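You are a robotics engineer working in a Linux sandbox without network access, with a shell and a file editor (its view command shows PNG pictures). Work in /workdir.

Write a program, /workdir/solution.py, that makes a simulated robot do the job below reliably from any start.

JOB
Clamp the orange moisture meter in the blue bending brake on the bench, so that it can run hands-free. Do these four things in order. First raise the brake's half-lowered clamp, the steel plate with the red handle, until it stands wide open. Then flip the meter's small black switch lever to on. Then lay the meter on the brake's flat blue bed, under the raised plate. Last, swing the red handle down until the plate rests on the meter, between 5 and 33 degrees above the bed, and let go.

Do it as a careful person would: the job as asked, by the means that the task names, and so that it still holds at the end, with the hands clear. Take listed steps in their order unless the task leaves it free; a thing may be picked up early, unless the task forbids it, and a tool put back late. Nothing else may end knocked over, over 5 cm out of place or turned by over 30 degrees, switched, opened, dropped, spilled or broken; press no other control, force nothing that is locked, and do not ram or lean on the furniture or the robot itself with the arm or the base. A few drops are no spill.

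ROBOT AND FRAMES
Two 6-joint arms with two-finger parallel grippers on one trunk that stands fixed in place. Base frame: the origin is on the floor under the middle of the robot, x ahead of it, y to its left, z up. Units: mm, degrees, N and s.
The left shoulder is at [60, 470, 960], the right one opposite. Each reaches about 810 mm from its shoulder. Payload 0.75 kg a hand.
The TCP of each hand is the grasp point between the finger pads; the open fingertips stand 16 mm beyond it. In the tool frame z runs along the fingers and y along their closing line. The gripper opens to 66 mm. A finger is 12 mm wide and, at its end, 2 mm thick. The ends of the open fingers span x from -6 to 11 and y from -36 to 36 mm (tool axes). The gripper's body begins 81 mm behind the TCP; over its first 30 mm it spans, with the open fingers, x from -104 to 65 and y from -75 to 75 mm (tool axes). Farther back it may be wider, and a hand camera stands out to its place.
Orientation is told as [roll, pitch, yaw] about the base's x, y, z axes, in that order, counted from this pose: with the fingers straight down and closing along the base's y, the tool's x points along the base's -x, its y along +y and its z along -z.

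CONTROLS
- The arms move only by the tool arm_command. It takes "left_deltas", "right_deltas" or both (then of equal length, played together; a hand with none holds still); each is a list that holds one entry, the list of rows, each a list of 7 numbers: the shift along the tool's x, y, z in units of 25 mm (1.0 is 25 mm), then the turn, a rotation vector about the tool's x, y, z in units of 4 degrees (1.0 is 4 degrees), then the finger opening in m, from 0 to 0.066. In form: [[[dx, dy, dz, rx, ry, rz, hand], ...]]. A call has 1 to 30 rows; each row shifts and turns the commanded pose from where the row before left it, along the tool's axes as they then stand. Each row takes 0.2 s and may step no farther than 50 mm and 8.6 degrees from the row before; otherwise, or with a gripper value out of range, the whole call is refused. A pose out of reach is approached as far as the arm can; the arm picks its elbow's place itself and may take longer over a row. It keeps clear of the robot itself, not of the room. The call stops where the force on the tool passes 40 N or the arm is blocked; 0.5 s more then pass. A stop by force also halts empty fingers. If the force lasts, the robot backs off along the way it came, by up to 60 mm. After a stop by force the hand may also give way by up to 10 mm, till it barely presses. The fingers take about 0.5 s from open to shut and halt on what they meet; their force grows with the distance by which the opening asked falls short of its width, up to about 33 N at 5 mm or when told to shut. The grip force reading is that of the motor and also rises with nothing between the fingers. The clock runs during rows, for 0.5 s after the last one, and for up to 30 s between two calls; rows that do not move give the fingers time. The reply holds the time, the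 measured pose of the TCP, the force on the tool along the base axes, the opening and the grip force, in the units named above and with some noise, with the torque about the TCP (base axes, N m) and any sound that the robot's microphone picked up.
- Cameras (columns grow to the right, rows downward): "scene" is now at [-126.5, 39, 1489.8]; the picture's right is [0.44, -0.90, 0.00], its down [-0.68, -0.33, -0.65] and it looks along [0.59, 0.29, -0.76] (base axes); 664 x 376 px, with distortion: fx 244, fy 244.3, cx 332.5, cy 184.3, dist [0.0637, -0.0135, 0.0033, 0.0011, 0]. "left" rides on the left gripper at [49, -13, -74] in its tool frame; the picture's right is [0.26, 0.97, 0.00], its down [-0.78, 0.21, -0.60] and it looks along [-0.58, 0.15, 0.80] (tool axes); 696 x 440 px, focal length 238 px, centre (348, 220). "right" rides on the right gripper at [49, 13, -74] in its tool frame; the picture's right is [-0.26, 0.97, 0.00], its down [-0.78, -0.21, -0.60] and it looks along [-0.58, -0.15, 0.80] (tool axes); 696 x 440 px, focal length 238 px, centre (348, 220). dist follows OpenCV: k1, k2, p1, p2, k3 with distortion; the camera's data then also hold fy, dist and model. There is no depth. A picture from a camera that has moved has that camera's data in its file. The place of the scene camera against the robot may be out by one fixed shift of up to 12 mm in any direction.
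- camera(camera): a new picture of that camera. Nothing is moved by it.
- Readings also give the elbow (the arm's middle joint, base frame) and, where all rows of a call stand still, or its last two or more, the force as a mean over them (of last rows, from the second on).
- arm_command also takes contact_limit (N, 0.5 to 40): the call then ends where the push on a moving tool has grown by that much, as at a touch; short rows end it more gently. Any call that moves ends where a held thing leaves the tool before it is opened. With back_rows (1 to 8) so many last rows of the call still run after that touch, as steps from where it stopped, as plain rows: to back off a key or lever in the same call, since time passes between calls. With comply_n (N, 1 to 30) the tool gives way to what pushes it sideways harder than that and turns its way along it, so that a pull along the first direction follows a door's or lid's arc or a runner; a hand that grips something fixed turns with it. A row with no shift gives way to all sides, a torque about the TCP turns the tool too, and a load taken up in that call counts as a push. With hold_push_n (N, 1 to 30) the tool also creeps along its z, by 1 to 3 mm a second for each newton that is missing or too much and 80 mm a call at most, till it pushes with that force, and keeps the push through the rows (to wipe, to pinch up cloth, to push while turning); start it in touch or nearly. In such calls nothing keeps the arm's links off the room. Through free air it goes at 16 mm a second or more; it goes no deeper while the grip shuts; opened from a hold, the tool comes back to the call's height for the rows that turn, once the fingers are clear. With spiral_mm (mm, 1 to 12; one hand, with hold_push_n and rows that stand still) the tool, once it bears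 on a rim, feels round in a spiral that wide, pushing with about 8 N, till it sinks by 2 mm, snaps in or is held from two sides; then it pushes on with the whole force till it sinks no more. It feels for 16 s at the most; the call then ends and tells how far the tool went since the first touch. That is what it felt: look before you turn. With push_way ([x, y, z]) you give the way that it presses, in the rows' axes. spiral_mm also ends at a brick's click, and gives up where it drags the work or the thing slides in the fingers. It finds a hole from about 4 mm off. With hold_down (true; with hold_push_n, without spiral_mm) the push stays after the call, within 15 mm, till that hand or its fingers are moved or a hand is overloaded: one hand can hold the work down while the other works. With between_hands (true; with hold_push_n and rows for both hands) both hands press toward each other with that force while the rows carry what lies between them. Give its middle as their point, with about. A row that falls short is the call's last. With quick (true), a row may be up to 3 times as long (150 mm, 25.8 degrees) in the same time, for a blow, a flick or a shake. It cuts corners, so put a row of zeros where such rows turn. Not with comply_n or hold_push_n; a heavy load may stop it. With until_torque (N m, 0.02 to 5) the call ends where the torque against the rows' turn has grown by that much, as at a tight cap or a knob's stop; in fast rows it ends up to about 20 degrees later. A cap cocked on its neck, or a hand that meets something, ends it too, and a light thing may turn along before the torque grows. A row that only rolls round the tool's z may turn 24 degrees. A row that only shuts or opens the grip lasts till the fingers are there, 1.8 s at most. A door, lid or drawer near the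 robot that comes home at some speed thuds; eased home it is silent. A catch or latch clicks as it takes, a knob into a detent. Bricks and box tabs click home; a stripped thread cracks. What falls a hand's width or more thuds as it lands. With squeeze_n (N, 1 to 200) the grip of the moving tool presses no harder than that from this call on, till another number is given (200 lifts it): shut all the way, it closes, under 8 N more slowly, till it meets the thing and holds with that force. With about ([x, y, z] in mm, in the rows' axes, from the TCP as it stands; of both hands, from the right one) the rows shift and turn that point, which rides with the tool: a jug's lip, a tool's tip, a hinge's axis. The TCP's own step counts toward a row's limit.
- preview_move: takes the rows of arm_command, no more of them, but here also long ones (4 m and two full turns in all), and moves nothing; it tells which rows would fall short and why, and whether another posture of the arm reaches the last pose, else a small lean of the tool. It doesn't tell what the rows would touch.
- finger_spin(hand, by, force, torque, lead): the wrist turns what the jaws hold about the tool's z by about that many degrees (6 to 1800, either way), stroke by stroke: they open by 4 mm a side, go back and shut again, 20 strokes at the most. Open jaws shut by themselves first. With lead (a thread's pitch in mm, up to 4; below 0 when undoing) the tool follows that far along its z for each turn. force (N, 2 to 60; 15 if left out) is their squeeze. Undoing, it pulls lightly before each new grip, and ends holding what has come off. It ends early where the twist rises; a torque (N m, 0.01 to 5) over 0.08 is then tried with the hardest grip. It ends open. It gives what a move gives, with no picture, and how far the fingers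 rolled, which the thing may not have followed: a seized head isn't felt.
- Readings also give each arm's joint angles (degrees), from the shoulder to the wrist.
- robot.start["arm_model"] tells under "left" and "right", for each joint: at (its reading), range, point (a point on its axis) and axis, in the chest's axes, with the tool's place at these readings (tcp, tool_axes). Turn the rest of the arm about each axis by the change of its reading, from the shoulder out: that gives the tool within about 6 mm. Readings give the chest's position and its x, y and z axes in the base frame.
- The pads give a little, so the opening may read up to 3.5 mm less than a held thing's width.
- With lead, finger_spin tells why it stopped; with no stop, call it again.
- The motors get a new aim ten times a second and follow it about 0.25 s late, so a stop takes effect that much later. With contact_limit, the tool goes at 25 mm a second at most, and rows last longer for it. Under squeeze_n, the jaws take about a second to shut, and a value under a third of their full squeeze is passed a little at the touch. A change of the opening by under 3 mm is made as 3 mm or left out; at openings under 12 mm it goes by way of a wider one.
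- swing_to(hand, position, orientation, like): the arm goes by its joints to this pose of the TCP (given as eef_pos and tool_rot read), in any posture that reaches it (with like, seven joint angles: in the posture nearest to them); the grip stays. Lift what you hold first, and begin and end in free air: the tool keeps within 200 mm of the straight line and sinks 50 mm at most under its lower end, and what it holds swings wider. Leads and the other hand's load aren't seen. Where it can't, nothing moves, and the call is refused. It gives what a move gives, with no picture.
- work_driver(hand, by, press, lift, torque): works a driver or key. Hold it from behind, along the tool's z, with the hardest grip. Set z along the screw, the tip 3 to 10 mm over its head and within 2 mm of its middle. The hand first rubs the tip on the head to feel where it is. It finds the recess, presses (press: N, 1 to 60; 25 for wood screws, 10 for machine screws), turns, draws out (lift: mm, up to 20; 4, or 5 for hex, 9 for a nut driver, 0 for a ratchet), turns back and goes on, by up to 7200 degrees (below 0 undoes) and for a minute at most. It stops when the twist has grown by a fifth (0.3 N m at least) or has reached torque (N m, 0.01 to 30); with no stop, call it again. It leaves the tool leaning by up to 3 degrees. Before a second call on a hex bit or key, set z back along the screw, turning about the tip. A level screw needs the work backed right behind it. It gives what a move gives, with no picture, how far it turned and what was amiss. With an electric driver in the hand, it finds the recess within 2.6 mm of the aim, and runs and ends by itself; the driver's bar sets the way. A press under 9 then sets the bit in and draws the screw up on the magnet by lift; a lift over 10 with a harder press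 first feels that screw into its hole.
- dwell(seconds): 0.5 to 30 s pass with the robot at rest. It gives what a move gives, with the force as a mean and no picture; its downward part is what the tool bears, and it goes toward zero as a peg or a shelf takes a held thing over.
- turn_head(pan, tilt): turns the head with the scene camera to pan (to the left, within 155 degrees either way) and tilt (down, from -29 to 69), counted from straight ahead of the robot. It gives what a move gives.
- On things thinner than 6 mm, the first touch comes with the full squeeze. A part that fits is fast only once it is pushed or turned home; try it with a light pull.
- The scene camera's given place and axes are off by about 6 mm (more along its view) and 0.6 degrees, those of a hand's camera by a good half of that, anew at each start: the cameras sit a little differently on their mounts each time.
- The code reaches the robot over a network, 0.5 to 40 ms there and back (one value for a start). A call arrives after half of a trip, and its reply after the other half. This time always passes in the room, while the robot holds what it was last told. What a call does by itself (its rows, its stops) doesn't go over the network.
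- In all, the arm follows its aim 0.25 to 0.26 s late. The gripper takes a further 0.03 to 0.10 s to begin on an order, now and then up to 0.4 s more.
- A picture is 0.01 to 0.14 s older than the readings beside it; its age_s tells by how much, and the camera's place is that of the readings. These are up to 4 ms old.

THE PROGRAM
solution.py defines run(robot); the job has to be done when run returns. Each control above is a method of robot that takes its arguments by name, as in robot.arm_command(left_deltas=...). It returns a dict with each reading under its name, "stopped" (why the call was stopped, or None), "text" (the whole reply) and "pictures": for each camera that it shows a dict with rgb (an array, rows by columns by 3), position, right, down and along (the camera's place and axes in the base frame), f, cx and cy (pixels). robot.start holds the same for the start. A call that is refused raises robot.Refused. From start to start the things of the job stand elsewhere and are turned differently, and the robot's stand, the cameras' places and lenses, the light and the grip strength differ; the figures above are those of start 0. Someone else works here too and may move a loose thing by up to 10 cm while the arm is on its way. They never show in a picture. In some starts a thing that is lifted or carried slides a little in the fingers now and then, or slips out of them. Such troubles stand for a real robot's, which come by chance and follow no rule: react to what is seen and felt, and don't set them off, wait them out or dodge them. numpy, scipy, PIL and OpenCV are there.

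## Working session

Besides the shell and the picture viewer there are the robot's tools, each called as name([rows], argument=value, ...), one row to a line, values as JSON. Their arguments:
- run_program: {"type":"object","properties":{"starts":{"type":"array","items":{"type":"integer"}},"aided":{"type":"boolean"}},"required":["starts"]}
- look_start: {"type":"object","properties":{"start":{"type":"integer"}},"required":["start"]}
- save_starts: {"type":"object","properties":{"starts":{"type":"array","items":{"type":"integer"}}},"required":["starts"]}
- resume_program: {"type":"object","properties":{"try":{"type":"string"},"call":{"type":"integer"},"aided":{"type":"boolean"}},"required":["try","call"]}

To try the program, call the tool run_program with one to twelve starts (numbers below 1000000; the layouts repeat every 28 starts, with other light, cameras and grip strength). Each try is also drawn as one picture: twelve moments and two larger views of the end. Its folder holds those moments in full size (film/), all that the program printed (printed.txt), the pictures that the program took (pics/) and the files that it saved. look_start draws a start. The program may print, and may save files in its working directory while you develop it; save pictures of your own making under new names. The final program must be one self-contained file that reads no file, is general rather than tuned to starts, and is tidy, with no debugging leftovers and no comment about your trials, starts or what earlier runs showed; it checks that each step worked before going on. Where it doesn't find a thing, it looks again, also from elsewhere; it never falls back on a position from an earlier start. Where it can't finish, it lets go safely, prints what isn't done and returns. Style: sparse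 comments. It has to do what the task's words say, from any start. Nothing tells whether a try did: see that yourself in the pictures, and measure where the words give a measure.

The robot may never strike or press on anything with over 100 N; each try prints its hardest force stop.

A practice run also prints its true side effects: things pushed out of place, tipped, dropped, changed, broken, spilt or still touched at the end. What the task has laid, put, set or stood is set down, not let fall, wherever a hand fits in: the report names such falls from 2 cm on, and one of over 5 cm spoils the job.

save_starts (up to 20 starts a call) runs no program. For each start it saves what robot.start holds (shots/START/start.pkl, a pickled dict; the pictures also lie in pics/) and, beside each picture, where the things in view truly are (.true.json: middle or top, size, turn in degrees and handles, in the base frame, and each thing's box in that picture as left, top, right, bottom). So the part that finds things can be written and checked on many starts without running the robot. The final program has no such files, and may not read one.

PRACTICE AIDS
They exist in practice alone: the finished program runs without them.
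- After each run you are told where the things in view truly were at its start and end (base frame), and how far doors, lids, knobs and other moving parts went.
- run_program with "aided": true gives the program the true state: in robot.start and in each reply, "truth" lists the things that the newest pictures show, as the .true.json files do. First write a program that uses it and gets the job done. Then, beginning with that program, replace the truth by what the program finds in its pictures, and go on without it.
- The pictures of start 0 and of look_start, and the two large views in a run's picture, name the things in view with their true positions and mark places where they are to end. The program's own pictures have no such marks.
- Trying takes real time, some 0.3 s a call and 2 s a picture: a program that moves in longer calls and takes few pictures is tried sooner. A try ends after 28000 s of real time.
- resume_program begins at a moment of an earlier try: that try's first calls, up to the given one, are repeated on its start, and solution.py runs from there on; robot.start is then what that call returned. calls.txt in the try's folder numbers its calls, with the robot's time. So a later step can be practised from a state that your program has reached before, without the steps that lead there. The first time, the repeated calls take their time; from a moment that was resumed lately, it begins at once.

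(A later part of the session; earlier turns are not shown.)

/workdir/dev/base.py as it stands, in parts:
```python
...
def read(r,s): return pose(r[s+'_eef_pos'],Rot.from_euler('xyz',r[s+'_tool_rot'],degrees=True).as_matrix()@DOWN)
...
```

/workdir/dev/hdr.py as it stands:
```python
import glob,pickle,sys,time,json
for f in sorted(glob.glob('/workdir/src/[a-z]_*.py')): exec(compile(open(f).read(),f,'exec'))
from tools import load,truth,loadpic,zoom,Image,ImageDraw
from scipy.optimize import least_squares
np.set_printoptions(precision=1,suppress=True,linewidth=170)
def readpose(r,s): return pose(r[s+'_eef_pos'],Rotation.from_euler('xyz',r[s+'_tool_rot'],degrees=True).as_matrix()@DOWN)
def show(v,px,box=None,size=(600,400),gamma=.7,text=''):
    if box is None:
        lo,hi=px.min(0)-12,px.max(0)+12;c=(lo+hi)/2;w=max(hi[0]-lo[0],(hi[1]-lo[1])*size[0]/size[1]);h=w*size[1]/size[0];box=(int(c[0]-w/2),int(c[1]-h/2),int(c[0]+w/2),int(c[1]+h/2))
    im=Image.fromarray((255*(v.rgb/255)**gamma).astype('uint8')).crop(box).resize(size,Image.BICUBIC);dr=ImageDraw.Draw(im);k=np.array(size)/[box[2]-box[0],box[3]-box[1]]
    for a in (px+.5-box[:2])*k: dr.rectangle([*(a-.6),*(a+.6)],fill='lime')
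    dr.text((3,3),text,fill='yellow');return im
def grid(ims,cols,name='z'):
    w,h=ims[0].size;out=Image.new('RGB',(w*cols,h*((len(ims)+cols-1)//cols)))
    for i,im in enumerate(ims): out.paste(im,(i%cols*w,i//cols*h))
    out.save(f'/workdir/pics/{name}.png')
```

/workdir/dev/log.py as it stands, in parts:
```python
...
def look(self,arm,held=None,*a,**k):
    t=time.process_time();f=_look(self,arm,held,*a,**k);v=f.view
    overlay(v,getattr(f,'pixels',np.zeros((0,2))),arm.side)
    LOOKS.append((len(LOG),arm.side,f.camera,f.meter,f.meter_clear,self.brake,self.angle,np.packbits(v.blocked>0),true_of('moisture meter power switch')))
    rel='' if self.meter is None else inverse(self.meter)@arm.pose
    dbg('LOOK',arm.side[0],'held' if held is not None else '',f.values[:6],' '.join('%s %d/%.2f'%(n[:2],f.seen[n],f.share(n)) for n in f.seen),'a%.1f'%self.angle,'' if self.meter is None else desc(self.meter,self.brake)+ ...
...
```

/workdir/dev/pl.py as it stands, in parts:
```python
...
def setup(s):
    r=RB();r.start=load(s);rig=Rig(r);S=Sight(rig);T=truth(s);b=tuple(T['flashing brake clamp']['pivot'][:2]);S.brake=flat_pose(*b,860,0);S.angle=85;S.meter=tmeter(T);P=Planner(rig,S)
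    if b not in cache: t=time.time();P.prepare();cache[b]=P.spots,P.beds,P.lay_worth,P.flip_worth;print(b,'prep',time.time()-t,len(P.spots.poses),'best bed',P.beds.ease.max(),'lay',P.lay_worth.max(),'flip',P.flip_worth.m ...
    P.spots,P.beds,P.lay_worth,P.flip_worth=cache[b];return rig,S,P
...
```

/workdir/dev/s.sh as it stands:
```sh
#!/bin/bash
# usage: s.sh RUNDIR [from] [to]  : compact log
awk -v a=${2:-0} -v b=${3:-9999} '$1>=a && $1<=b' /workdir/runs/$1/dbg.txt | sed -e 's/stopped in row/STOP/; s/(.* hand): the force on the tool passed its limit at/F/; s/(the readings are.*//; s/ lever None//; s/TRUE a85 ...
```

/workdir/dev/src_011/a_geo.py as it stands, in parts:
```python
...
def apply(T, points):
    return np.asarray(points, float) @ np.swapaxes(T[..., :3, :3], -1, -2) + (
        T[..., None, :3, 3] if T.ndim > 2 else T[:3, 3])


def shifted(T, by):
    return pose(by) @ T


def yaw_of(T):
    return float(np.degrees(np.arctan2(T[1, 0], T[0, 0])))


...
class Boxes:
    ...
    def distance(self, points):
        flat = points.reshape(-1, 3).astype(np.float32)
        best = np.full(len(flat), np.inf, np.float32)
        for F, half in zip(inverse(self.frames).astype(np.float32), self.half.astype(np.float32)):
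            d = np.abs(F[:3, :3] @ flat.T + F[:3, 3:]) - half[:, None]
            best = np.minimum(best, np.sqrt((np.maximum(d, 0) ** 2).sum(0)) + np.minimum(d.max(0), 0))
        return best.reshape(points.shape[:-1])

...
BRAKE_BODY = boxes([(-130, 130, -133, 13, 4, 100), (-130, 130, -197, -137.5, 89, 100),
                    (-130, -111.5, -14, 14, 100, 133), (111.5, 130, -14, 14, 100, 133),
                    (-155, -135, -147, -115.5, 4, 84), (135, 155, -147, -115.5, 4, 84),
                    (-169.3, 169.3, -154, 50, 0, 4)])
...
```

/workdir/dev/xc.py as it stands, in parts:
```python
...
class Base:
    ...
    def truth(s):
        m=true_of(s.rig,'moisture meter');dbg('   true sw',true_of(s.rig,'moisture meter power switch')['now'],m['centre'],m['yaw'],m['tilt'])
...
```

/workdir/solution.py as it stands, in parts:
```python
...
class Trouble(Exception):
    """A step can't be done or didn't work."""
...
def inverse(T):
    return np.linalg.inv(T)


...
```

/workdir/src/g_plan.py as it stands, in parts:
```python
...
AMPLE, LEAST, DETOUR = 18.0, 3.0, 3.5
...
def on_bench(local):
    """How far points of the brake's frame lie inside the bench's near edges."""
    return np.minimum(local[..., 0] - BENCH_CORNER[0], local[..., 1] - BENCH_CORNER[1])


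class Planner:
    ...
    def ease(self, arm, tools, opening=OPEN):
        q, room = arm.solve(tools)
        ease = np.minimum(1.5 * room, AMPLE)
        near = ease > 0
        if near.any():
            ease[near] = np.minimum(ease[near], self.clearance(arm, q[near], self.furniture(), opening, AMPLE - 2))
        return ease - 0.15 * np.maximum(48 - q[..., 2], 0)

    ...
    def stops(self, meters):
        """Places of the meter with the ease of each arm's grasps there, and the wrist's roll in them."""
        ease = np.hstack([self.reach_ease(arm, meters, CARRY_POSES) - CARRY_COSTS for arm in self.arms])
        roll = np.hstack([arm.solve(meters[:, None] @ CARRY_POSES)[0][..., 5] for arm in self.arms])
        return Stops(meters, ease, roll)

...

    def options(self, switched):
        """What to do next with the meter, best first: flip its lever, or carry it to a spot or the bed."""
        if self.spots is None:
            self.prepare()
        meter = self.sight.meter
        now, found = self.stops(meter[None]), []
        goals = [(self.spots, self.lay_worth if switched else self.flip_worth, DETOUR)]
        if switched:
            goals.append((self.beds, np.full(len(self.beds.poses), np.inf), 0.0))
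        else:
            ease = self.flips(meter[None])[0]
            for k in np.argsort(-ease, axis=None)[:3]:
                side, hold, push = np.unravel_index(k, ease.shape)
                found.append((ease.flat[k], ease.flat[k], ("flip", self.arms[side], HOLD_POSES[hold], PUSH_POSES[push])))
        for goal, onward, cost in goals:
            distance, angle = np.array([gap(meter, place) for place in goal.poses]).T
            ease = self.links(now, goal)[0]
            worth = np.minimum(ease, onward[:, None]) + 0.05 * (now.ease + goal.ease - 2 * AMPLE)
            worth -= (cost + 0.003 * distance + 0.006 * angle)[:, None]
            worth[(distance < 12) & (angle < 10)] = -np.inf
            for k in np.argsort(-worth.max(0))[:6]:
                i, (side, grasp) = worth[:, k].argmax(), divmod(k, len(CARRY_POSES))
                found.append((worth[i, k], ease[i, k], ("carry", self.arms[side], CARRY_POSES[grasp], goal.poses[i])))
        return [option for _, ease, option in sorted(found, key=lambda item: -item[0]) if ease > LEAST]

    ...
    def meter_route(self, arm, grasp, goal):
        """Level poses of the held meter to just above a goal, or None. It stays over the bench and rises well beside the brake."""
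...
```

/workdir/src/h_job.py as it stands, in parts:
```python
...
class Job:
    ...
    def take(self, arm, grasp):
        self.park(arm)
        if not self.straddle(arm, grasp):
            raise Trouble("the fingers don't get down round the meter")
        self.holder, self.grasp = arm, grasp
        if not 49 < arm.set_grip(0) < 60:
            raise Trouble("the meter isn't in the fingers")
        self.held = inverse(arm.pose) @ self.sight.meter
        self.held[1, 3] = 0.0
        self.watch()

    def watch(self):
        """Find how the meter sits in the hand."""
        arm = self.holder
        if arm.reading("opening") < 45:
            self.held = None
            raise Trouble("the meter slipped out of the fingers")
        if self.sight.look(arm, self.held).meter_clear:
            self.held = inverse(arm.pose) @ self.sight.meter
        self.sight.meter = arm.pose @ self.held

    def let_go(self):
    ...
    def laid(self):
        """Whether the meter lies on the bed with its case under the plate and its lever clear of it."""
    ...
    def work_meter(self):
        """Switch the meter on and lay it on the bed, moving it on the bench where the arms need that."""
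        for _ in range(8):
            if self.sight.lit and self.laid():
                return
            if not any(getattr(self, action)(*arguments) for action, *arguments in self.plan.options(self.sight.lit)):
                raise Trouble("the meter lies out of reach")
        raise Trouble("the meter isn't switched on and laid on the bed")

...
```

```bash
cd /workdir; cp -r src dev/src_017; python3 - <<'E'
import re
p='src/h_job.py';s=open(p).read()
s=s.replace('''        self.held[1, 3] = 0.0
        self.watch()

    def watch(self):
        """Find how the meter sits in the hand."""
''','''        self.held[1, 3] = 0.0
        if not self.watch() and not self.watch():
            self.held = None
            raise Trouble("the meter doesn't sit right in the fingers")

    def watch(self):
        """Find how the meter sits in the hand; tells whether the picture showed that."""
''')
s=s.replace('''        if self.sight.look(arm, self.held).meter_clear:
            self.held = inverse(arm.pose) @ self.sight.meter
        self.sight.meter = arm.pose @ self.held
''','''        seen = self.sight.look(arm, self.held).meter_clear
        if seen:
            self.held = inverse(arm.pose) @ self.sight.meter
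        self.sight.meter = arm.pose @ self.held
        return seen
''')
s=s.replace('''        for _ in range(8):
            if self.sight.lit and self.laid():
                return
            if not any(getattr(self, action)(*arguments) for action, *arguments in self.plan.options(self.sight.lit)):
''','''        for moves in range(9):
            if self.sight.lit and self.laid():
                return
            options = self.plan.options(self.sight.lit, DETOUR * max(1, moves - 1.5))
            if not any(getattr(self, action)(*arguments) for action, *arguments in options):
''')
open(p,'w').write(s)
p='src/g_plan.py';s=open(p).read()
s=s.replace('def options(self, switched):','def options(self, switched, detour):')
s=s.replace('''        """What to do next with the meter, best first: flip its lever, or carry it to a spot or the bed."""''','''        """What to do next with the meter, best first: flip its lever, carry it to the bed or, at a cost, to a spot."""''')
s=s.replace('self.flip_worth, DETOUR)]','self.flip_worth, detour)]')
open(p,'w').write(s)
E
grep -n "options(" -r src dev/*.py; python3 dev/build.py dev/log.py; python3 -m pyflakes solution.py 2>/dev/null | head
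```

```text
src/g_plan.py:150:    def options(self, switched, detour):
src/h_job.py:347:            options = self.plan.options(self.sight.lit, DETOUR * max(1, moves - 1.5))
dev/ba.py:23:np.set_printoptions(precision=1,suppress=True)
dev/base.py:3:np.set_printoptions(precision=1,suppress=True,linewidth=170)
dev/c1.py:3:np.set_printoptions(precision=2,suppress=True,linewidth=170)
dev/cal.py:5:np.set_printoptions(precision=1,suppress=True,linewidth=170)
dev/f1.py:3:np.set_printoptions(precision=1,suppress=True,linewidth=170)
dev/hdr.py:5:np.set_printoptions(precision=1,suppress=True,linewidth=170)
dev/jk.py:3:np.set_printoptions(precision=2,suppress=True,linewidth=200)
dev/jl.py:2:np.set_printoptions(precision=2,suppress=True,linewidth=200)
dev/jq.py:3:np.set_printoptions(precision=2,suppress=True,linewidth=200)
dev/log.py:3:np.set_printoptions(precision=1,suppress=True,linewidth=190)
dev/pl.py:15:        for o in P.options(sw):
dev/study.py:3:np.set_printoptions(precision=1,suppress=True,linewidth=170)
dev/wr.py:19:res=np.array(res);np.set_printoptions(precision=2);print(len(res),T/len(res))
```

run_program(starts=[100,101,102,103,104,105,106,107], aided=false)

```text
start 100: the program ran to its end; ended at 95 s after 36 calls; force stops 0; side effects: none; picture: runs/018_start100/film.png
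truly, at the start (base frame, mm): flashing brake clamp middle [570.0, 170.0, 1035.0], turned to 35.0 degrees (shut 0.0, open 85.0); moisture meter power switch middle [383.0, 32.0, 904.0], turned to -0.0 degrees (shut 0.0, open 50.0); moisture meter middle [423.0, 24.0, 874.0], turned -102.0 degrees; flashing brake bed top [570.0, 105.0, 960.0], turned 0.0 degrees; emergency light cord middle [565.0, 413.0, 1117.0]; anchors tilt bin middle [487.0, 267.0, 1321.0], turned to -0.0 degrees (shut 0.0, open 42.0); duct fan wheel middle [577.0, 620.0, 960.0], turned to -0.0 degrees (shut 0.0, open 360.0); barb tees tilt bin middle [612.0, 267.0, 1321.0], turned to -0.0 degrees (shut 0.0, open 42.0)
truly, at the end (base frame, mm): flashing brake clamp middle [570.0, 234.0, 1066.0], turned to 85.0 degrees (shut 0.0, open 85.0); moisture meter power switch middle [453.0, 4.0, 904.0], turned to -0.0 degrees (shut 0.0, open 50.0); moisture meter middle [493.0, -4.0, 874.0], turned -102.0 degrees; flashing brake bed top [570.0, 105.0, 960.0], turned 0.0 degrees; anchors tilt bin middle [487.0, 267.0, 1321.0], turned to -0.0 degrees (shut 0.0, open 42.0)
truly, parts that move: flashing brake clamp turns from 0 (shut) to 85 (open) degrees: 35 at the start, 34.9 to 85 on the way, 85 at the end; moisture meter power switch turns from 0 (shut) to 50 (open) degrees: -0 at the start, -0 to -0 on the way, -0 at the end; anchors tilt bin turns from 0 (shut) to 42 (open) degrees: -0 at the start, -0 to -0 on the way, -0 at the end; duct fan wheel turns from 0 (shut) to 360 (open) degrees: -0 at the start, -0 to -0 on the way, -0 at the end; barb tees tilt bin turns from 0 (shut) to 42 (open) degrees: -0 at the start, -0 to -0 on the way, -0 at the end; flashing brake apron lever turns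 from 0 (shut) to 92 (open) degrees: -0 at the start, -0 to -0 on the way, -0 at the end; clamps tilt bin turns from 0 (shut) to 42 (open) degrees: -0 at the start, -0 to -0 on the way, -0 at the end
Trying again: the meter isn't where it was.
Trying again: the meter lies out of reach.
Trying again: the meter lies out of reach.
Trying again: the meter lies out of reach.
Trying again: the meter lies out of reach.
Trying again: the meter lies out of reach.
Stopped because the meter lies out of reach. Not done: switching the meter on, laying the meter on the bed, lowering the plate onto the meter.

start 101: the program ran to its end; ended at 245 s after 132 calls; force stops 0; side effects: none; picture: runs/018_start101/film.png
truly, at the start (base frame, mm): flashing brake clamp middle [570.0, 170.0, 1035.0], turned to 35.0 degrees (shut 0.0, open 85.0); moisture meter power switch middle [366.0, 31.0, 904.0], turned to -0.0 degrees (shut 0.0, open 50.0); moisture meter middle [359.0, 71.0, 874.0], turned 11.0 degrees; flashing brake bed top [570.0, 105.0, 960.0], turned 0.0 degrees; emergency light cord middle [565.0, 413.0, 1117.0]; anchors tilt bin middle [487.0, 267.0, 1321.0], turned to -0.0 degrees (shut 0.0, open 42.0); duct fan wheel middle [577.0, 620.0, 960.0], turned to -0.0 degrees (shut 0.0, open 360.0); barb tees tilt bin middle [612.0, 267.0, 1321.0], turned to -0.0 degrees (shut 0.0, open 42.0)
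truly, at the end (base frame, mm): flashing brake clamp middle [570.0, 157.0, 1015.0], turned to 19.0 degrees (shut 0.0, open 85.0); moisture meter power switch middle [509.0, 70.0, 1004.0], turned to 49.8 degrees (shut 0.0, open 50.0); moisture meter middle [523.0, 95.0, 974.0], turned -30.0 degrees; flashing brake bed top [570.0, 105.0, 960.0], turned 0.0 degrees; anchors tilt bin middle [487.0, 267.0, 1321.0], turned to -0.0 degrees (shut 0.0, open 42.0)
truly, parts that move: flashing brake clamp turns from 0 (shut) to 85 (open) degrees: 35 at the start, 19 to 85 on the way, 19 at the end; moisture meter power switch turns from 0 (shut) to 50 (open) degrees: -0 at the start, -0 to 49.8 on the way, 49.8 at the end; anchors tilt bin turns from 0 (shut) to 42 (open) degrees: -0 at the start, -0 to -0 on the way, -0 at the end; duct fan wheel turns from 0 (shut) to 360 (open) degrees: -0 at the start, -0 to -0 on the way, -0 at the end; barb tees tilt bin turns from 0 (shut) to 42 (open) degrees: -0 at the start, -0 to -0 on the way, -0 at the end; flashing brake apron lever turns from 0 (shut) to 92 (open) degrees: -0 at the start, -0 to -0 on the way, -0 at the end; clamps tilt bin turns from 0 (shut) to 42 (open) degrees: -0 at the start, -0 to -0 on the way, -0 at the end; flashing strip leg turns from 0 (shut) to 110 (open) degrees: 0 at the start, 0 to 0 on the way, 0 at the end
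Done: the meter is on, and the plate rests on it at 19 degrees.

start 102: the program ran to its end; ended at 238 s after 130 calls; force stops 0; side effects: none; picture: runs/018_start102/film.png
truly, at the start (base frame, mm): flashing brake clamp middle [620.0, 120.0, 1035.0], turned to 35.0 degrees (shut 0.0, open 85.0); moisture meter power switch middle [397.0, -89.0, 904.0], turned to -0.0 degrees (shut 0.0, open 50.0); moisture meter middle [402.0, -49.0, 874.0], turned -7.0 degrees; flashing brake bed top [620.0, 55.0, 960.0], turned 0.0 degrees; emergency light cord middle [615.0, 363.0, 1117.0]; anchors tilt bin middle [538.0, 217.0, 1321.0], turned to -0.0 degrees (shut 0.0, open 42.0); duct fan wheel middle [627.0, 570.0, 960.0], turned to -0.0 degrees (shut 0.0, open 360.0)
truly, at the end (base frame, mm): flashing brake clamp middle [620.0, 108.0, 1015.0], turned to 19.2 degrees (shut 0.0, open 85.0); moisture meter power switch middle [551.0, 21.0, 1004.0], turned to 49.8 degrees (shut 0.0, open 50.0); moisture meter middle [565.0, 45.0, 974.0], turned -30.0 degrees; flashing brake bed top [620.0, 55.0, 960.0], turned 0.0 degrees; anchors tilt bin middle [538.0, 217.0, 1321.0], turned to -0.0 degrees (shut 0.0, open 42.0)
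truly, parts that move: flashing brake clamp turns from 0 (shut) to 85 (open) degrees: 35 at the start, 19.2 to 85 on the way, 19.2 at the end; moisture meter power switch turns from 0 (shut) to 50 (open) degrees: -0 at the start, -0 to 49.8 on the way, 49.8 at the end; anchors tilt bin turns from 0 (shut) to 42 (open) degrees: -0 at the start, -0 to -0 on the way, -0 at the end; duct fan wheel turns from 0 (shut) to 360 (open) degrees: -0 at the start, -0 to -0 on the way, -0 at the end; flashing brake apron lever turns from 0 (shut) to 92 (open) degrees: -0 at the start, -0 to -0 on the way, -0 at the end; barb tees tilt bin turns from 0 (shut) to 42 (open) degrees: -0 at the start, -0 to -0 on the way, -0 at the end; clamps tilt bin turns from 0 (shut) to 42 (open) degrees: -0 at the start, -0 to -0 on the way, -0 at the end; flashing strip leg turns from 0 (shut) to 110 (open) degrees: 0 at the start, 0 to 0 on the way, 0 at the end
Done: the meter is on, and the plate rests on it at 19 degrees.

start 103: the program ran to its end; ended at 262 s after 144 calls; force stops 0; side effects: none; picture: runs/018_start103/film.png
truly, at the start (base frame, mm): flashing brake clamp middle [570.0, 170.0, 1035.0], turned to 35.0 degrees (shut 0.0, open 85.0); moisture meter power switch middle [445.0, 6.0, 904.0], turned to -0.0 degrees (shut 0.0, open 50.0); moisture meter middle [406.0, -6.0, 874.0], turned 107.0 degrees; flashing brake bed top [570.0, 105.0, 960.0], turned 0.0 degrees; emergency light cord middle [565.0, 413.0, 1117.0]; anchors tilt bin middle [487.0, 267.0, 1321.0], turned to -0.0 degrees (shut 0.0, open 42.0); duct fan wheel middle [577.0, 620.0, 960.0], turned to -0.0 degrees (shut 0.0, open 360.0); barb tees tilt bin middle [612.0, 267.0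, 1321.0], turned to -0.0 degrees (shut 0.0, open 42.0)
truly, at the end (base frame, mm): flashing brake clamp middle [570.0, 157.0, 1014.0], turned to 18.9 degrees (shut 0.0, open 85.0); moisture meter power switch middle [510.0, 68.0, 1004.0], turned to 50.0 degrees (shut 0.0, open 50.0); moisture meter middle [522.0, 94.0, 974.0], turned -25.0 degrees; flashing brake bed top [570.0, 105.0, 960.0], turned 0.0 degrees; anchors tilt bin middle [487.0, 267.0, 1321.0], turned to -0.0 degrees (shut 0.0, open 42.0)
truly, parts that move: flashing brake clamp turns from 0 (shut) to 85 (open) degrees: 35 at the start, 18.8 to 85 on the way, 18.9 at the end; moisture meter power switch turns from 0 (shut) to 50 (open) degrees: -0 at the start, -0 to 50 on the way, 50 at the end; anchors tilt bin turns from 0 (shut) to 42 (open) degrees: -0 at the start, -0 to -0 on the way, -0 at the end; duct fan wheel turns from 0 (shut) to 360 (open) degrees: -0 at the start, -0 to -0 on the way, -0 at the end; barb tees tilt bin turns from 0 (shut) to 42 (open) degrees: -0 at the start, -0 to -0 on the way, -0 at the end; flashing brake apron lever turns from 0 (shut) to 92 (open) degrees: -0 at the start, -0 to -0 on the way, -0 at the end; clamps tilt bin turns from 0 (shut) to 42 (open) degrees: -0 at the start, -0 to -0 on the way, -0 at the end; flashing strip leg turns from 0 (shut) to 110 (open) degrees: 0 at the start, 0 to 0 on the way, 0 at the end
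Done: the meter is on, and the plate rests on it at 19 degrees.

start 104: the program ran to its end; ended at 376 s after 202 calls; force stops 0; side effects: none; picture: runs/018_start104/film.png
truly, at the start (base frame, mm): flashing brake clamp middle [570.0, 120.0, 1035.0], turned to 35.0 degrees (shut 0.0, open 85.0); moisture meter power switch middle [417.0, -77.0, 904.0], turned to -0.0 degrees (shut 0.0, open 50.0); moisture meter middle [449.0, -52.0, 874.0], turned -52.0 degrees; flashing brake bed top [570.0, 55.0, 960.0], turned 0.0 degrees; emergency light cord middle [565.0, 363.0, 1117.0]; anchors tilt bin middle [488.0, 217.0, 1321.0], turned to -0.0 degrees (shut 0.0, open 42.0); duct fan wheel middle [577.0, 570.0, 960.0], turned to -0.0 degrees (shut 0.0, open 360.0); duct fan power switch middle [580.0, 686.0, 907.0], turned to -0.0 degrees (shut 0.0, open 50.0); barb tees tilt bin middle [612.0, 217.0, 1321.0], turned to -0.0 degrees (shut 0.0, open 42.0)
truly, at the end (base frame, mm): flashing brake clamp middle [570.0, 106.0, 1011.0], turned to 16.3 degrees (shut 0.0, open 85.0); moisture meter power switch middle [492.0, 29.0, 1004.0], turned to 50.0 degrees (shut 0.0, open 50.0); moisture meter middle [516.0, 43.0, 974.0], turned -60.0 degrees; flashing brake bed top [570.0, 55.0, 960.0], turned 0.0 degrees; anchors tilt bin middle [488.0, 217.0, 1321.0], turned to -0.0 degrees (shut 0.0, open 42.0)
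truly, parts that move: flashing brake clamp turns from 0 (shut) to 85 (open) degrees: 35 at the start, 16.3 to 85 on the way, 16.3 at the end; moisture meter power switch turns from 0 (shut) to 50 (open) degrees: -0 at the start, -0 to 50 on the way, 50 at the end; anchors tilt bin turns from 0 (shut) to 42 (open) degrees: -0 at the start, -0 to -0 on the way, -0 at the end; duct fan wheel turns from 0 (shut) to 360 (open) degrees: -0 at the start, -0 to -0 on the way, -0 at the end; duct fan power switch turns from 0 (shut) to 50 (open) degrees: -0 at the start, -0 to -0 on the way, -0 at the end; barb tees tilt bin turns from 0 (shut) to 42 (open) degrees: -0 at the start, -0 to -0 on the way, -0 at the end; flashing brake apron lever turns from 0 (shut) to 92 (open) degrees: -0 at the start, -0 to -0 on the way, -0 at the end; clamps tilt bin turns from 0 (shut) to 42 (open) degrees: -0 at the start, -0 to -0 on the way, -0 at the end
Trying again: the meter isn't where it was.
Done: the meter is on, and the plate rests on it at 16 degrees.

start 105: the program ran to its end; ended at 296 s after 166 calls; force stops 0; side effects: none; picture: runs/018_start105/film.png
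truly, at the start (base frame, mm): flashing brake clamp middle [570.0, 220.0, 1035.0], turned to 35.0 degrees (shut 0.0, open 85.0); moisture meter power switch middle [366.0, 21.0, 904.0], turned to -0.0 degrees (shut 0.0, open 50.0); moisture meter middle [379.0, 60.0, 874.0], turned -19.0 degrees; flashing brake bed top [570.0, 155.0, 960.0], turned 0.0 degrees; emergency light cord middle [565.0, 463.0, 1117.0]; anchors tilt bin middle [487.0, 317.0, 1321.0], turned to -0.0 degrees (shut 0.0, open 42.0); duct fan wheel middle [577.0, 670.0, 960.0], turned to -0.0 degrees (shut 0.0, open 360.0); barb tees tilt bin middle [612.0, 317.0, 1321.0], turned to -0.0 degrees (shut 0.0, open 42.0)
truly, at the end (base frame, mm): flashing brake clamp middle [570.0, 207.0, 1013.0], turned to 17.6 degrees (shut 0.0, open 85.0); moisture meter power switch middle [531.0, 136.0, 1004.0], turned to 50.0 degrees (shut 0.0, open 50.0); moisture meter middle [555.0, 150.0, 974.0], turned -60.0 degrees; flashing brake bed top [570.0, 155.0, 960.0], turned 0.0 degrees; anchors tilt bin middle [487.0, 317.0, 1321.0], turned to -0.0 degrees (shut 0.0, open 42.0)
truly, parts that move: flashing brake clamp turns from 0 (shut) to 85 (open) degrees: 35 at the start, 17.6 to 85 on the way, 17.6 at the end; moisture meter power switch turns from 0 (shut) to 50 (open) degrees: -0 at the start, -0 to 50 on the way, 50 at the end; anchors tilt bin turns from 0 (shut) to 42 (open) degrees: -0 at the start, -0 to -0 on the way, -0 at the end; duct fan wheel turns from 0 (shut) to 360 (open) degrees: -0 at the start, -0 to -0 on the way, -0 at the end; barb tees tilt bin turns from 0 (shut) to 42 (open) degrees: -0 at the start, -0 to -0 on the way, -0 at the end; flashing brake apron lever turns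 from 0 (shut) to 92 (open) degrees: -0 at the start, -0 to -0 on the way, -0 at the end; clamps tilt bin turns from 0 (shut) to 42 (open) degrees: -0 at the start, -0 to -0 on the way, -0 at the end; flashing strip leg turns from 0 (shut) to 110 (open) degrees: 0 at the start, 0 to 0 on the way, 0 at the end
Trying again: the meter isn't where it was.
Done: the meter is on, and the plate rests on it at 18 degrees.

start 106: the program ran to its end; ended at 309 s after 166 calls; force stops 5, the hardest at 40 N; side effects: none; picture: runs/018_start106/film.png
truly, at the start (base frame, mm): flashing brake clamp middle [570.0, 120.0, 1035.0], turned to 35.0 degrees (shut 0.0, open 85.0); moisture meter power switch middle [409.0, -69.0, 904.0], turned to -0.0 degrees (shut 0.0, open 50.0); moisture meter middle [444.0, -48.0, 874.0], turned -58.0 degrees; flashing brake bed top [570.0, 55.0, 960.0], turned 0.0 degrees; emergency light cord middle [565.0, 363.0, 1117.0]; duct fan wheel middle [577.0, 570.0, 960.0], turned to -0.0 degrees (shut 0.0, open 360.0); anchors tilt bin middle [488.0, 217.0, 1321.0], turned to -0.0 degrees (shut 0.0, open 42.0); duct fan power switch middle [580.0, 686.0, 907.0], turned to -0.0 degrees (shut 0.0, open 50.0); barb tees tilt bin middle [612.0, 217.0, 1321.0], turned to -0.0 degrees (shut 0.0, open 42.0)
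truly, at the end (base frame, mm): flashing brake clamp middle [570.0, 107.0, 1012.0], turned to 17.3 degrees (shut 0.0, open 85.0); moisture meter power switch middle [520.0, 33.0, 1004.0], turned to 49.9 degrees (shut 0.0, open 50.0); moisture meter middle [544.0, 48.0, 974.0], turned -59.0 degrees; flashing brake bed top [570.0, 55.0, 960.0], turned 0.0 degrees; anchors tilt bin middle [488.0, 217.0, 1321.0], turned to -0.0 degrees (shut 0.0, open 42.0)
truly, parts that move: flashing brake clamp turns from 0 (shut) to 85 (open) degrees: 35 at the start, 17.3 to 85 on the way, 17.3 at the end; moisture meter power switch turns from 0 (shut) to 50 (open) degrees: -0 at the start, -0 to 49.9 on the way, 49.9 at the end; duct fan wheel turns from 0 (shut) to 360 (open) degrees: -0 at the start, -0 to -0 on the way, -0 at the end; anchors tilt bin turns from 0 (shut) to 42 (open) degrees: -0 at the start, -0 to -0 on the way, -0 at the end; duct fan power switch turns from 0 (shut) to 50 (open) degrees: -0 at the start, -0 to -0 on the way, -0 at the end; barb tees tilt bin turns from 0 (shut) to 42 (open) degrees: -0 at the start, -0 to -0 on the way, -0 at the end; flashing brake apron lever turns from 0 (shut) to 92 (open) degrees: -0 at the start, -0 to -0 on the way, -0 at the end; clamps tilt bin turns from 0 (shut) to 42 (open) degrees: -0 at the start, -0 to -0 on the way, -0 at the end
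Done: the meter is on, and the plate rests on it at 17 degrees.

start 107: the program ran to its end; ended at 327 s after 181 calls; force stops 1, the hardest at 40 N; side effects: none; picture: runs/018_start107/film.png
truly, at the start (base frame, mm): flashing brake clamp middle [570.0, 120.0, 1035.0], turned to 35.0 degrees (shut 0.0, open 85.0); moisture meter power switch middle [427.0, -77.0, 904.0], turned to -0.0 degrees (shut 0.0, open 50.0); moisture meter middle [429.0, -37.0, 874.0], turned -3.0 degrees; flashing brake bed top [570.0, 55.0, 960.0], turned 0.0 degrees; emergency light cord middle [565.0, 363.0, 1117.0]; anchors tilt bin middle [488.0, 217.0, 1321.0], turned to -0.0 degrees (shut 0.0, open 42.0); duct fan wheel middle [577.0, 570.0, 960.0], turned to -0.0 degrees (shut 0.0, open 360.0); barb tees tilt bin middle [612.0, 217.0, 1321.0], turned to -0.0 degrees (shut 0.0, open 42.0); duct fan power switch middle [580.0, 686.0, 907.0], turned to -0.0 degrees (shut 0.0, open 50.0)
truly, at the end (base frame, mm): flashing brake clamp middle [570.0, 108.0, 1015.0], turned to 19.4 degrees (shut 0.0, open 85.0); moisture meter power switch middle [522.0, 20.0, 1004.0], turned to 50.0 degrees (shut 0.0, open 50.0); moisture meter middle [534.0, 46.0, 974.0], turned -25.0 degrees; flashing brake bed top [570.0, 55.0, 960.0], turned 0.0 degrees; anchors tilt bin middle [488.0, 217.0, 1321.0], turned to -0.0 degrees (shut 0.0, open 42.0)
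truly, parts that move: flashing brake clamp turns from 0 (shut) to 85 (open) degrees: 35 at the start, 19.4 to 85 on the way, 19.4 at the end; moisture meter power switch turns from 0 (shut) to 50 (open) degrees: -0 at the start, -0 to 50 on the way, 50 at the end; anchors tilt bin turns from 0 (shut) to 42 (open) degrees: -0 at the start, -0 to -0 on the way, -0 at the end; duct fan wheel turns from 0 (shut) to 360 (open) degrees: -0 at the start, -0 to -0 on the way, -0 at the end; barb tees tilt bin turns from 0 (shut) to 42 (open) degrees: -0 at the start, -0 to -0 on the way, -0 at the end; duct fan power switch turns from 0 (shut) to 50 (open) degrees: -0 at the start, -0 to -0 on the way, -0 at the end; flashing brake apron lever turns from 0 (shut) to 92 (open) degrees: -0 at the start, -0 to -0 on the way, -0 at the end; clamps tilt bin turns from 0 (shut) to 42 (open) degrees: -0 at the start, -0 to -0 on the way, -0 at the end
Trying again: the meter isn't where it was.
Done: the meter is on, and the plate rests on it at 19 degrees.
```

View /workdir/runs/018_start100/film.png

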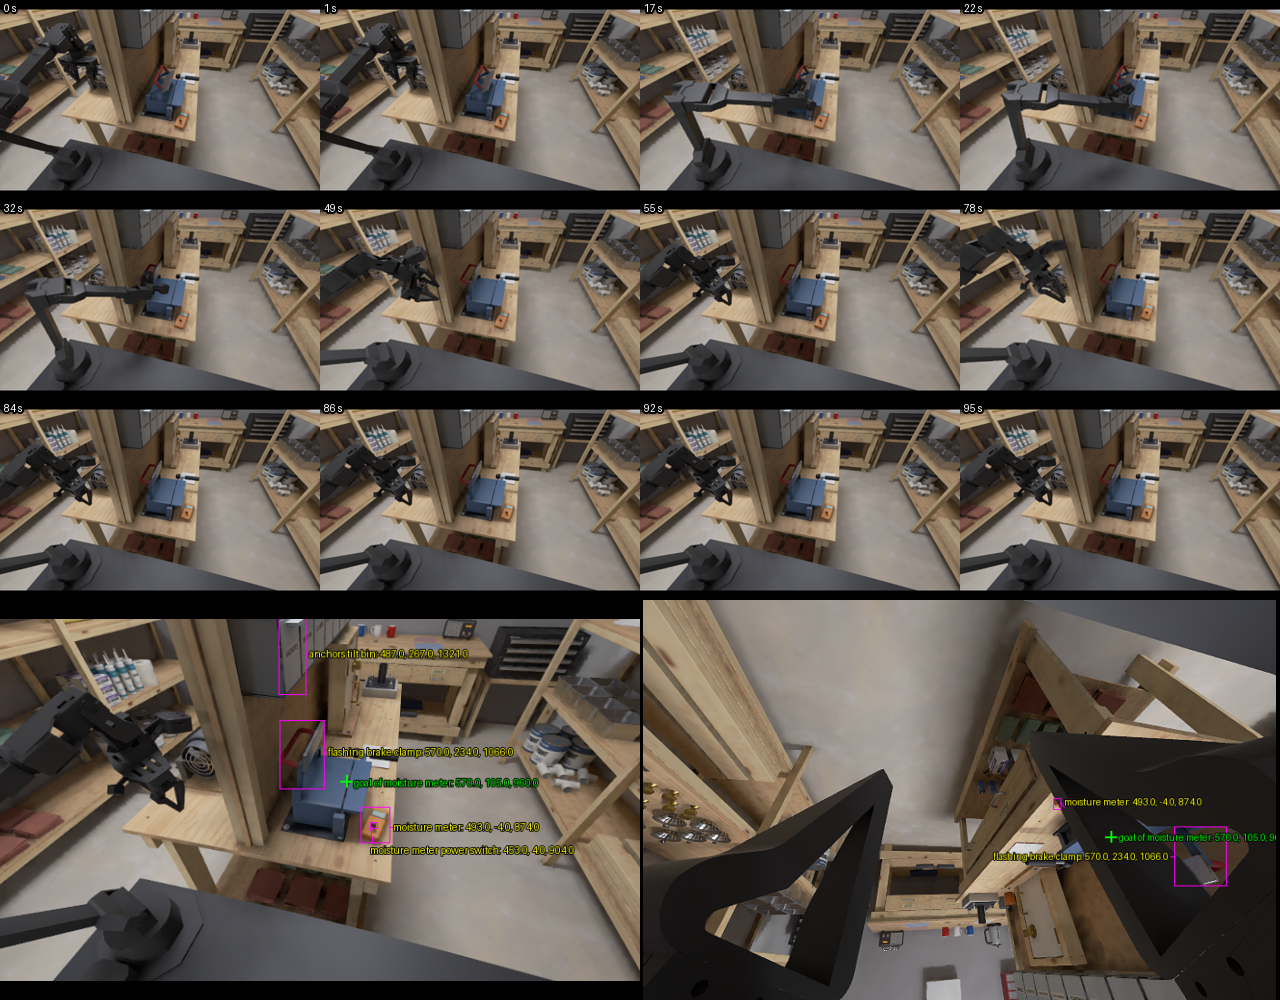

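```bash
cd /workdir; dev/s.sh 018_start100 20 | head -40; cat dev/pl.py; ls runs/018_start100 runs/018_start100/film
```

```text
20 l n 5 t 39.5 at [ 445.6 242.5 1084.2] F [ 10 -11 0] o 65.8 
21 CLOOK l [-0.7 0.4 -2.2 -0.1 0.5 -0.4] be 0/0.00 br 352/0.72 cl 215/0.43 me 0/0.00 di 0/0.00 a85.0 NOCLAMP 
22 l n 30 t 49.1 at [ 237.6 286.9 1205.5] F [ 3 -8 9] o 65.8 
23 l n 14 t 52.5 at [ 220.8 420.3 1153.6] F [ -6 0 -14] o 65.8 
24 SURVEY True be 59/0.77 br 230/0.78 cl 99/0.81 me 24/0.74 di 12/0.79 a85.2 (-151.7,-210.4,0.0|-102.3) 
24 == find_meter
25 SURVEY True be 59/0.78 br 230/0.77 cl 99/0.81 me 24/0.73 di 12/0.78 a85.2 (-151.7,-210.3,0.0|-102.0) 
25 == carry right g-22 t50 c+1 (-215.0,-225.0,0.0|-0.0)
25 == carry left g-36 t38 c+1 (-200.0,-245.0,0.0|-90.0)
25 == take left g-36 t38 c+1
26 l n 30 t 67.0 at [326. 79.9 955.8] F [-6 16 -1] o 65.8 
27 l n 6 t 68.7 at [350.1 38.9 936.5] F [-7 16 1] o 65.8 
28 LOOK l [ 4.5 -1.2 -3.5 1.2 3.2 -1.1] be 85/0.59 br 215/0.69 me 109/0.25 di 57/0.15 a85.2 (-151.7,-210.3,0.0|-102.0) tcp [ -1.1 -76.5 73.2] t35 NOMETER 
28 !! take Trouble("the meter isn't where it was")
28 !! carry Trouble("the meter isn't where it was")
29 l n 30 t 78.2 at [ 181.8 291.3 1224. ] F [ -1 -3 -10] o 65.8 
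30 l n 10 t 80.7 at [ 226.9 419.6 1150.4] F [0 4 8] o 65.8 
30 == find_meter
31 SURVEY True be 59/0.77 br 230/0.78 cl 99/0.81 me 22/0.75 di 11/0.80 a85.1 (-82.2,-238.4,0.0|-102.2) 
31 == find_meter
32 SURVEY True be 59/0.77 br 230/0.77 cl 99/0.81 me 22/0.75 di 11/0.81 a85.1 (-82.3,-238.4,0.0|-102.2) 
32 == find_meter
33 SURVEY True be 59/0.77 br 230/0.77 cl 99/0.81 me 22/0.75 di 11/0.80 a85.1 (-82.2,-238.5,0.0|-102.3) 
33 == find_meter
34 SURVEY True be 59/0.77 br 230/0.78 cl 99/0.81 me 22/0.75 di 11/0.79 a85.1 (-82.1,-238.4,0.0|-102.3) 
34 == find_meter
35 SURVEY True be 59/0.78 br 230/0.78 cl 99/0.80 me 22/0.75 di 11/0.79 a85.2 (-82.3,-238.4,0.0|-102.2) 
35 == find_meter
36 SURVEY True be 59/0.77 br 230/0.78 cl 99/0.80 me 22/0.75 di 11/0.79 a85.2 (-82.0,-238.4,0.0|-102.2) 
exec(open('hdr.py').read())
class RB: pass
def tmeter(T):
    m=T['moisture meter'];M=flat_pose(*m['centre'][:2],m['foot_top_z'][0],m['yaw']);return M@pose([0,-6.5,0])
def desc(T,B): L=inverse(B)@T;return '(%d,%d,%d|%d)'%(*L[:3,3].round(),round(yaw_of(L)))
def gd(G): return 'g%d t%d c%+d'%(G[1,3],np.degrees(np.arcsin(G[1,2])).round(),np.sign(G[1,0]))
cache={}
def setup(s):
    r=RB();r.start=load(s);rig=Rig(r);S=Sight(rig);T=truth(s);b=tuple(T['flashing brake clamp']['pivot'][:2]);S.brake=flat_pose(*b,860,0);S.angle=85;S.meter=tmeter(T);P=Planner(rig,S)
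    if b not in cache: t=time.time();P.prepare();cache[b]=P.spots,P.beds,P.lay_worth,P.flip_worth;print(b,'prep',time.time()-t,len(P.spots.poses),'best bed',P.beds.ease.max(),'lay',P.lay_worth.max(),'flip',P.flip_worth.max())
    P.spots,P.beds,P.lay_worth,P.flip_worth=cache[b];return rig,S,P
def chain(S,P):
    sw=False;out=[desc(S.meter,S.brake)]
    for step in range(6):
        for o in P.options(sw):
            if o[0]=='flip':
                out.append('FLIP %s %s e%.0f'%(o[1].side[0],gd(o[2]),P.flips(S.meter[None]).max()));sw=True;break
            bed=o[3][2,3]>900;t=time.time();path=P.meter_route(o[1],o[2],o[3])
            if path is None: out.append('x');continue
            e=[P.reach_ease(o[1],m[None],o[2][None])[0,0] for m in(S.meter,o[3])]
            out.append('%s %s e%.0f/%.0f n%d>%s'%(o[1].side[0],gd(o[2]),*e,len(path),desc(o[3],S.brake))+(' q3=%.0f'%o[1].solve(o[3]@o[2])[0][2] if bed else ''));S.meter=o[3];break
        else: out.append('STUCK');break
        if S.meter[2,3]>900: break
    return out
if __name__=='__main__':
  for s in range(28):
    rig,S,P=setup(s);print(s,*chain(S,P),sep='  ')
runs/018_start100:
calls.txt
dbg.txt
film
film.png
fit_002_scene.jpg
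fit_007_left.jpg
fit_009_left.jpg
fit_021_left.jpg
fit_024_scene.jpg
fit_025_scene.jpg
fit_028_left.jpg
fit_031_scene.jpg
fit_032_scene.jpg
fit_033_scene.jpg
fit_034_scene.jpg
fit_035_scene.jpg
fit_036_scene.jpg
log.pkl
looks.pkl
pics
printed.txt
solution.py

runs/018_start100/film:
00_0s.png
01_1s.png
02_17s.png
03_22s.png
04_32s.png
05_49s.png
06_55s.png
07_78s.png
08_84s.png
09_86s.png
10_92s.png
11_95s.png
```

```bash
cd /workdir; for r in $(grep -l "isn't where it was" runs/*/printed.txt | xargs -n1 dirname); do echo $r; grep -E "SURVEY|isn't where|== (take|flip)" $r/dbg.txt | sed -E 's/be [0-9].* a([0-9.]+) /a\1 /' | awk '/isn.t where/{if(!f){print p2;print p1;print;f=1;n=0};next} {if(f&&/SURVEY/&&n<1){print;n++;f=0} ; if(/SURVEY/)p2=$0; else p1=$0}' | cut -c1-150; done; cat dev/hdr.py
```

```text
runs/009_start1
24 SURVEY True a84.8 (-178.0,-229.6,0.0|-31.7)  TRUE a85.0 TRUE (-176.3,-230.6,0.0|-31.0) tilt0 TRUE sw-25
46 == take left g22 t-30 c-1
87 !! flip Trouble("the meter isn't where it was")
93 SURVEY True a84.7 (-218.8,-211.4,0.0|16.1)  TRUE a85.0 TRUE (-217.1,-211.2,0.0|17.0) tilt0 TRUE sw25
runs/009_start3
23 SURVEY True a85.5 (-194.4,-233.3,0.0|-90.9)  TRUE a85.0 TRUE (-196.5,-232.9,0.0|-91.0) tilt0 TRUE sw-25
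23 == take right g-2 t0 c-1
28 !! take Trouble("the meter isn't where it was")
31 SURVEY True a85.5 (-120.0,-253.7,0.0|-92.6)  TRUE a85.0 TRUE (-122.5,-251.8,0.0|-92.0) tilt0 TRUE sw-25
runs/009_start8
22 SURVEY True a84.6 (-146.7,-253.6,0.0|82.2)  TRUE a85.0 TRUE (-146.5,-253.8,0.0|83.0) tilt0 TRUE sw-25
22 == take left g22 t-30 c-1
42 !! flip Trouble("the meter isn't where it was")
49 SURVEY True a84.6 (-144.6,-256.8,0.0|82.4)  TRUE a85.0 TRUE (-144.5,-256.8,0.0|83.0) tilt0 TRUE sw-25
49 SURVEY True a84.6 (-144.6,-256.8,0.0|82.4)  TRUE a85.0 TRUE (-144.5,-256.8,0.0|83.0) tilt0 TRUE sw-25
49 == take left g22 t-30 c-1
64 !! flip Trouble("the meter isn't where it was")
71 SURVEY True a84.7 (-143.1,-258.5,0.0|82.2)  TRUE a85.0 TRUE (-143.5,-258.8,0.0|83.0) tilt0 TRUE sw-25
71 SURVEY True a84.7 (-143.1,-258.5,0.0|82.2)  TRUE a85.0 TRUE (-143.5,-258.8,0.0|83.0) tilt0 TRUE sw-25
71 == take left g22 t-30 c-1
94 !! flip Trouble("the meter isn't where it was")
101 SURVEY True a84.7 (-142.1,-258.4,0.0|81.9)  TRUE a85.0 TRUE (-142.6,-258.9,0.0|82.0) tilt0 TRUE sw-25
runs/010_start7
24 SURVEY True a85.0 TRUE (-204.2,-252.8,0.0|-74.0) tilt0 TRUE sw-25
24 == take right g-2 t15 c-1
26 !! take Trouble("the meter isn't where it was")
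28 SURVEY True a85.0 TRUE (-129.2,-223.9,0.0|-73.0) tilt0 TRUE sw-25
runs/011_start32
25 SURVEY True a85.0 TRUE (-184.9,-252.3,0.0|-49.0) tilt0 TRUE sw-25
47 == take left g36 t0 c-1
54 !! take Trouble("the meter isn't where it was")
57 SURVEY True a85.0 TRUE (-229.9,-179.5,0.0|1.0) tilt0 TRUE sw-25
runs/012_start16
24 SURVEY True a85.0 TRUE (-153.4,-209.6,0.0|-102.0) tilt0 TRUE sw-25
109 == take right g-36 t44 c+1
113 !! take Trouble("the meter isn't where it was")
115 SURVEY True a85.0 TRUE (-219.0,-207.5,0.0|0.0) tilt0 TRUE sw25
runs/012_start18
24 SURVEY True a85.0 TRUE (-218.8,-240.5,0.0|-7.0) tilt0 TRUE sw-25
45 == take left g36 t-20 c-1
49 !! take Trouble("the meter isn't where it was")
52 SURVEY True a85.0 TRUE (-207.0,-216.5,0.0|0.0) tilt0 TRUE sw-25
runs/017_start17
25 SURVEY True a85.0 TRUE (-209.8,-170.4,0.0|11.0) tilt0 TRUE sw-25
25 == take right g-36 t38 c+1
27 !! take Trouble("the meter isn't where it was")
29 SURVEY True a85.0 TRUE (-211.9,-139.4,0.0|10.0) tilt0 TRUE sw-25
runs/017_start19
25 SURVEY True a85.0 TRUE (-157.8,-239.1,0.0|107.0) tilt0 TRUE sw-25
25 == take left g2 t-15 c+1
31 !! take Trouble("the meter isn't where it was")
34 SURVEY True a85.0 TRUE (-109.8,-231.2,0.0|106.0) tilt0 TRUE sw-25
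runs/017_start20
25 SURVEY True a85.0 TRUE (-126.1,-241.0,0.0|-52.0) tilt0 TRUE sw-25
25 == take right g-14 t15 c-1
32 !! take Trouble("the meter isn't where it was")
34 SURVEY True a85.0 TRUE (-206.1,-235.1,0.0|-51.0) tilt0 TRUE sw-25
runs/018_start100
25 SURVEY True a85.2 (-151.7,-210.3,0.0|-102.0) 
25 == take left g-36 t38 c+1
28 !! take Trouble("the meter isn't where it was")
31 SURVEY True a85.1 (-82.2,-238.4,0.0|-102.2) 
runs/018_start104
26 SURVEY True a85.4 (-124.4,-241.6,0.0|-51.3) 
26 == take right g-14 t15 c-1
28 !! take Trouble("the meter isn't where it was")
30 SURVEY True a85.4 (-96.3,-230.2,0.0|-52.4) 
runs/018_start105
24 SURVEY True a84.9 (-192.0,-231.4,0.0|-18.9) 
80 == take left g-10 t20 c+1
83 !! take Trouble("the meter isn't where it was")
86 SURVEY True a84.9 (-208.1,-214.4,0.0|-1.3) 
runs/018_start107
25 SURVEY True a85.7 (-140.9,-227.9,0.0|-2.7) 
50 == take left g36 t-20 c-1
57 !! take Trouble("the meter isn't where it was")
60 SURVEY True a85.6 (-228.3,-81.0,0.0|-0.2) 
import glob,pickle,sys,time,json
for f in sorted(glob.glob('/workdir/src/[a-z]_*.py')): exec(compile(open(f).read(),f,'exec'))
from tools import load,truth,loadpic,zoom,Image,ImageDraw
from scipy.optimize import least_squares
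np.set_printoptions(precision=1,suppress=True,linewidth=170)
def readpose(r,s): return pose(r[s+'_eef_pos'],Rotation.from_euler('xyz',r[s+'_tool_rot'],degrees=True).as_matrix()@DOWN)
def show(v,px,box=None,size=(600,400),gamma=.7,text=''):
    if box is None:
        lo,hi=px.min(0)-12,px.max(0)+12;c=(lo+hi)/2;w=max(hi[0]-lo[0],(hi[1]-lo[1])*size[0]/size[1]);h=w*size[1]/size[0];box=(int(c[0]-w/2),int(c[1]-h/2),int(c[0]+w/2),int(c[1]+h/2))
    im=Image.fromarray((255*(v.rgb/255)**gamma).astype('uint8')).crop(box).resize(size,Image.BICUBIC);dr=ImageDraw.Draw(im);k=np.array(size)/[box[2]-box[0],box[3]-box[1]]
    for a in (px+.5-box[:2])*k: dr.rectangle([*(a-.6),*(a+.6)],fill='lime')
    dr.text((3,3),text,fill='yellow');return im
def grid(ims,cols,name='z'):
    w,h=ims[0].size;out=Image.new('RGB',(w*cols,h*((len(ims)+cols-1)//cols)))
    for i,im in enumerate(ims): out.paste(im,(i%cols*w,i//cols*h))
    out.save(f'/workdir/pics/{name}.png')
```

```bash
cd /workdir/dev; nproc; sed -i 's/for o in P.options(sw):/for o in P.options(sw,DETOUR*max(1,step-1.5)):/' pl.py; cat > mc.py <<'E'
exec(open('pl.py').read().split("if __name__")[0])
import multiprocessing as mp
CORN=np.array([(x,y,z) for x in(-26,0,26) for y in(-63,-30,0,30,63) for z in(3,26)]+[(x,77,14) for x in(-10,10)]+[(0,-28,55)],float)
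def samples(s,S,n):
    rng=np.random.default_rng(s);L0=inverse(S.brake)@S.meter;out=[]
    while len(out)<n:
        a,d=rng.uniform(0,2*np.pi),rng.uniform(30,100);L=shifted(L0,[d*np.cos(a),d*np.sin(a),0]);p=apply(L,CORN)
        if on_bench(p).min()<-8 or BRAKE_BODY.distance(p).min()<4: continue
        out.append(L)
    return out
def work(ss):
    res=[]
    for s in ss:
        rig,S,P=setup(s)
        for L in samples(s,S,N):
            S.meter=S.brake@L;ok=None
            for o in P.options(False,DETOUR):
                if o[0]=='flip' or P.meter_route(o[1],o[2],o[3]) is not None: ok=o;break
            e=max(P.stops(S.meter[None]).ease.max(),-99)
            res.append((s,tuple(S.brake[:2,3]),L[0,3],L[1,3],yaw_of(L),ok is not None,e))
    return res
if __name__=='__main__':
    N=int(sys.argv[1]);groups={}
    for s in range(28): groups.setdefault(tuple(truth(s)['flashing brake clamp']['pivot'][:2]),[]).append(s)
    with mp.Pool(4) as p: res=sum(p.map(work,list(groups.values()),1),[])
    pickle.dump(res,open('mc.pkl','wb'));bad=[r for r in res if not r[5]];print(len(bad),len(res))
    for r in bad: print(r[0],r[1],'(%.0f,%.0f|%.0f) e%.1f'%(*r[2:5],r[6]))
E
time OMP_NUM_THREADS=1 python3 mc.py 12 2>&1 | tail -80
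```

```text
2
(570.0, 285.0) prep 3.6994681358337402 146 best bed 15.317155639273555 lay 15.317155639273555 flip 15.759428579374257
(570.0, 185.0) prep 3.4693918228149414 146 best bed 14.083720011720505 lay 14.083720011720505 flip 16.992282713614077
(570.0, 235.0) prep 3.4936177730560303 146 best bed 11.136048484201583 lay 11.129749727230447 flip 14.117534847493214
(620.0, 235.0) prep 3.220611810684204 146 best bed 8.100351573606627 lay 8.100351573606627 flip 11.006876106094321
(620.0, 185.0) prep 2.041196346282959 146 best bed 11.49231348824356 lay 11.49231348824356 flip 13.537621917904309
25 336
6 (np.float64(570.0), np.float64(235.0)) (-81,-210|-105) e-8.1
6 (np.float64(570.0), np.float64(235.0)) (-107,-213|-105) e-4.4
6 (np.float64(570.0), np.float64(235.0)) (-77,-202|-105) e-13.6
8 (np.float64(570.0), np.float64(235.0)) (-97,-214|83) e-10.6
8 (np.float64(570.0), np.float64(235.0)) (-111,-214|83) e-3.2
8 (np.float64(570.0), np.float64(235.0)) (-101,-222|83) e-2.4
10 (np.float64(570.0), np.float64(235.0)) (-110,-234|-114) e-2.8
10 (np.float64(570.0), np.float64(235.0)) (-125,-207|-114) e-13.9
10 (np.float64(570.0), np.float64(235.0)) (-100,-240|-114) e-3.3
11 (np.float64(570.0), np.float64(235.0)) (-111,-240|64) e-3.0
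11 (np.float64(570.0), np.float64(235.0)) (-138,-208|64) e-7.1
16 (np.float64(570.0), np.float64(235.0)) (-58,-235|-102) e-7.8
16 (np.float64(570.0), np.float64(235.0)) (-104,-224|-102) e-5.8
16 (np.float64(570.0), np.float64(235.0)) (-82,-227|-102) e-7.9
16 (np.float64(570.0), np.float64(235.0)) (-100,-229|-102) e-4.4
27 (np.float64(570.0), np.float64(185.0)) (-83,-231|-110) e-10.3
27 (np.float64(570.0), np.float64(185.0)) (-130,-202|-110) e-9.4
27 (np.float64(570.0), np.float64(185.0)) (-133,-215|-110) e0.1
27 (np.float64(570.0), np.float64(185.0)) (-90,-243|-110) e-5.3
13 (np.float64(620.0), np.float64(235.0)) (-66,-222|76) e-10.6
13 (np.float64(620.0), np.float64(235.0)) (-62,-200|76) e-11.9
13 (np.float64(620.0), np.float64(235.0)) (-95,-221|76) e-8.6
13 (np.float64(620.0), np.float64(235.0)) (-47,-244|76) e-12.8
13 (np.float64(620.0), np.float64(235.0)) (-100,-221|76) e-7.8
13 (np.float64(620.0), np.float64(235.0)) (-48,-254|76) e-6.3
real	0m16.444s
user	0m25.098s
sys	0m1.255s
```

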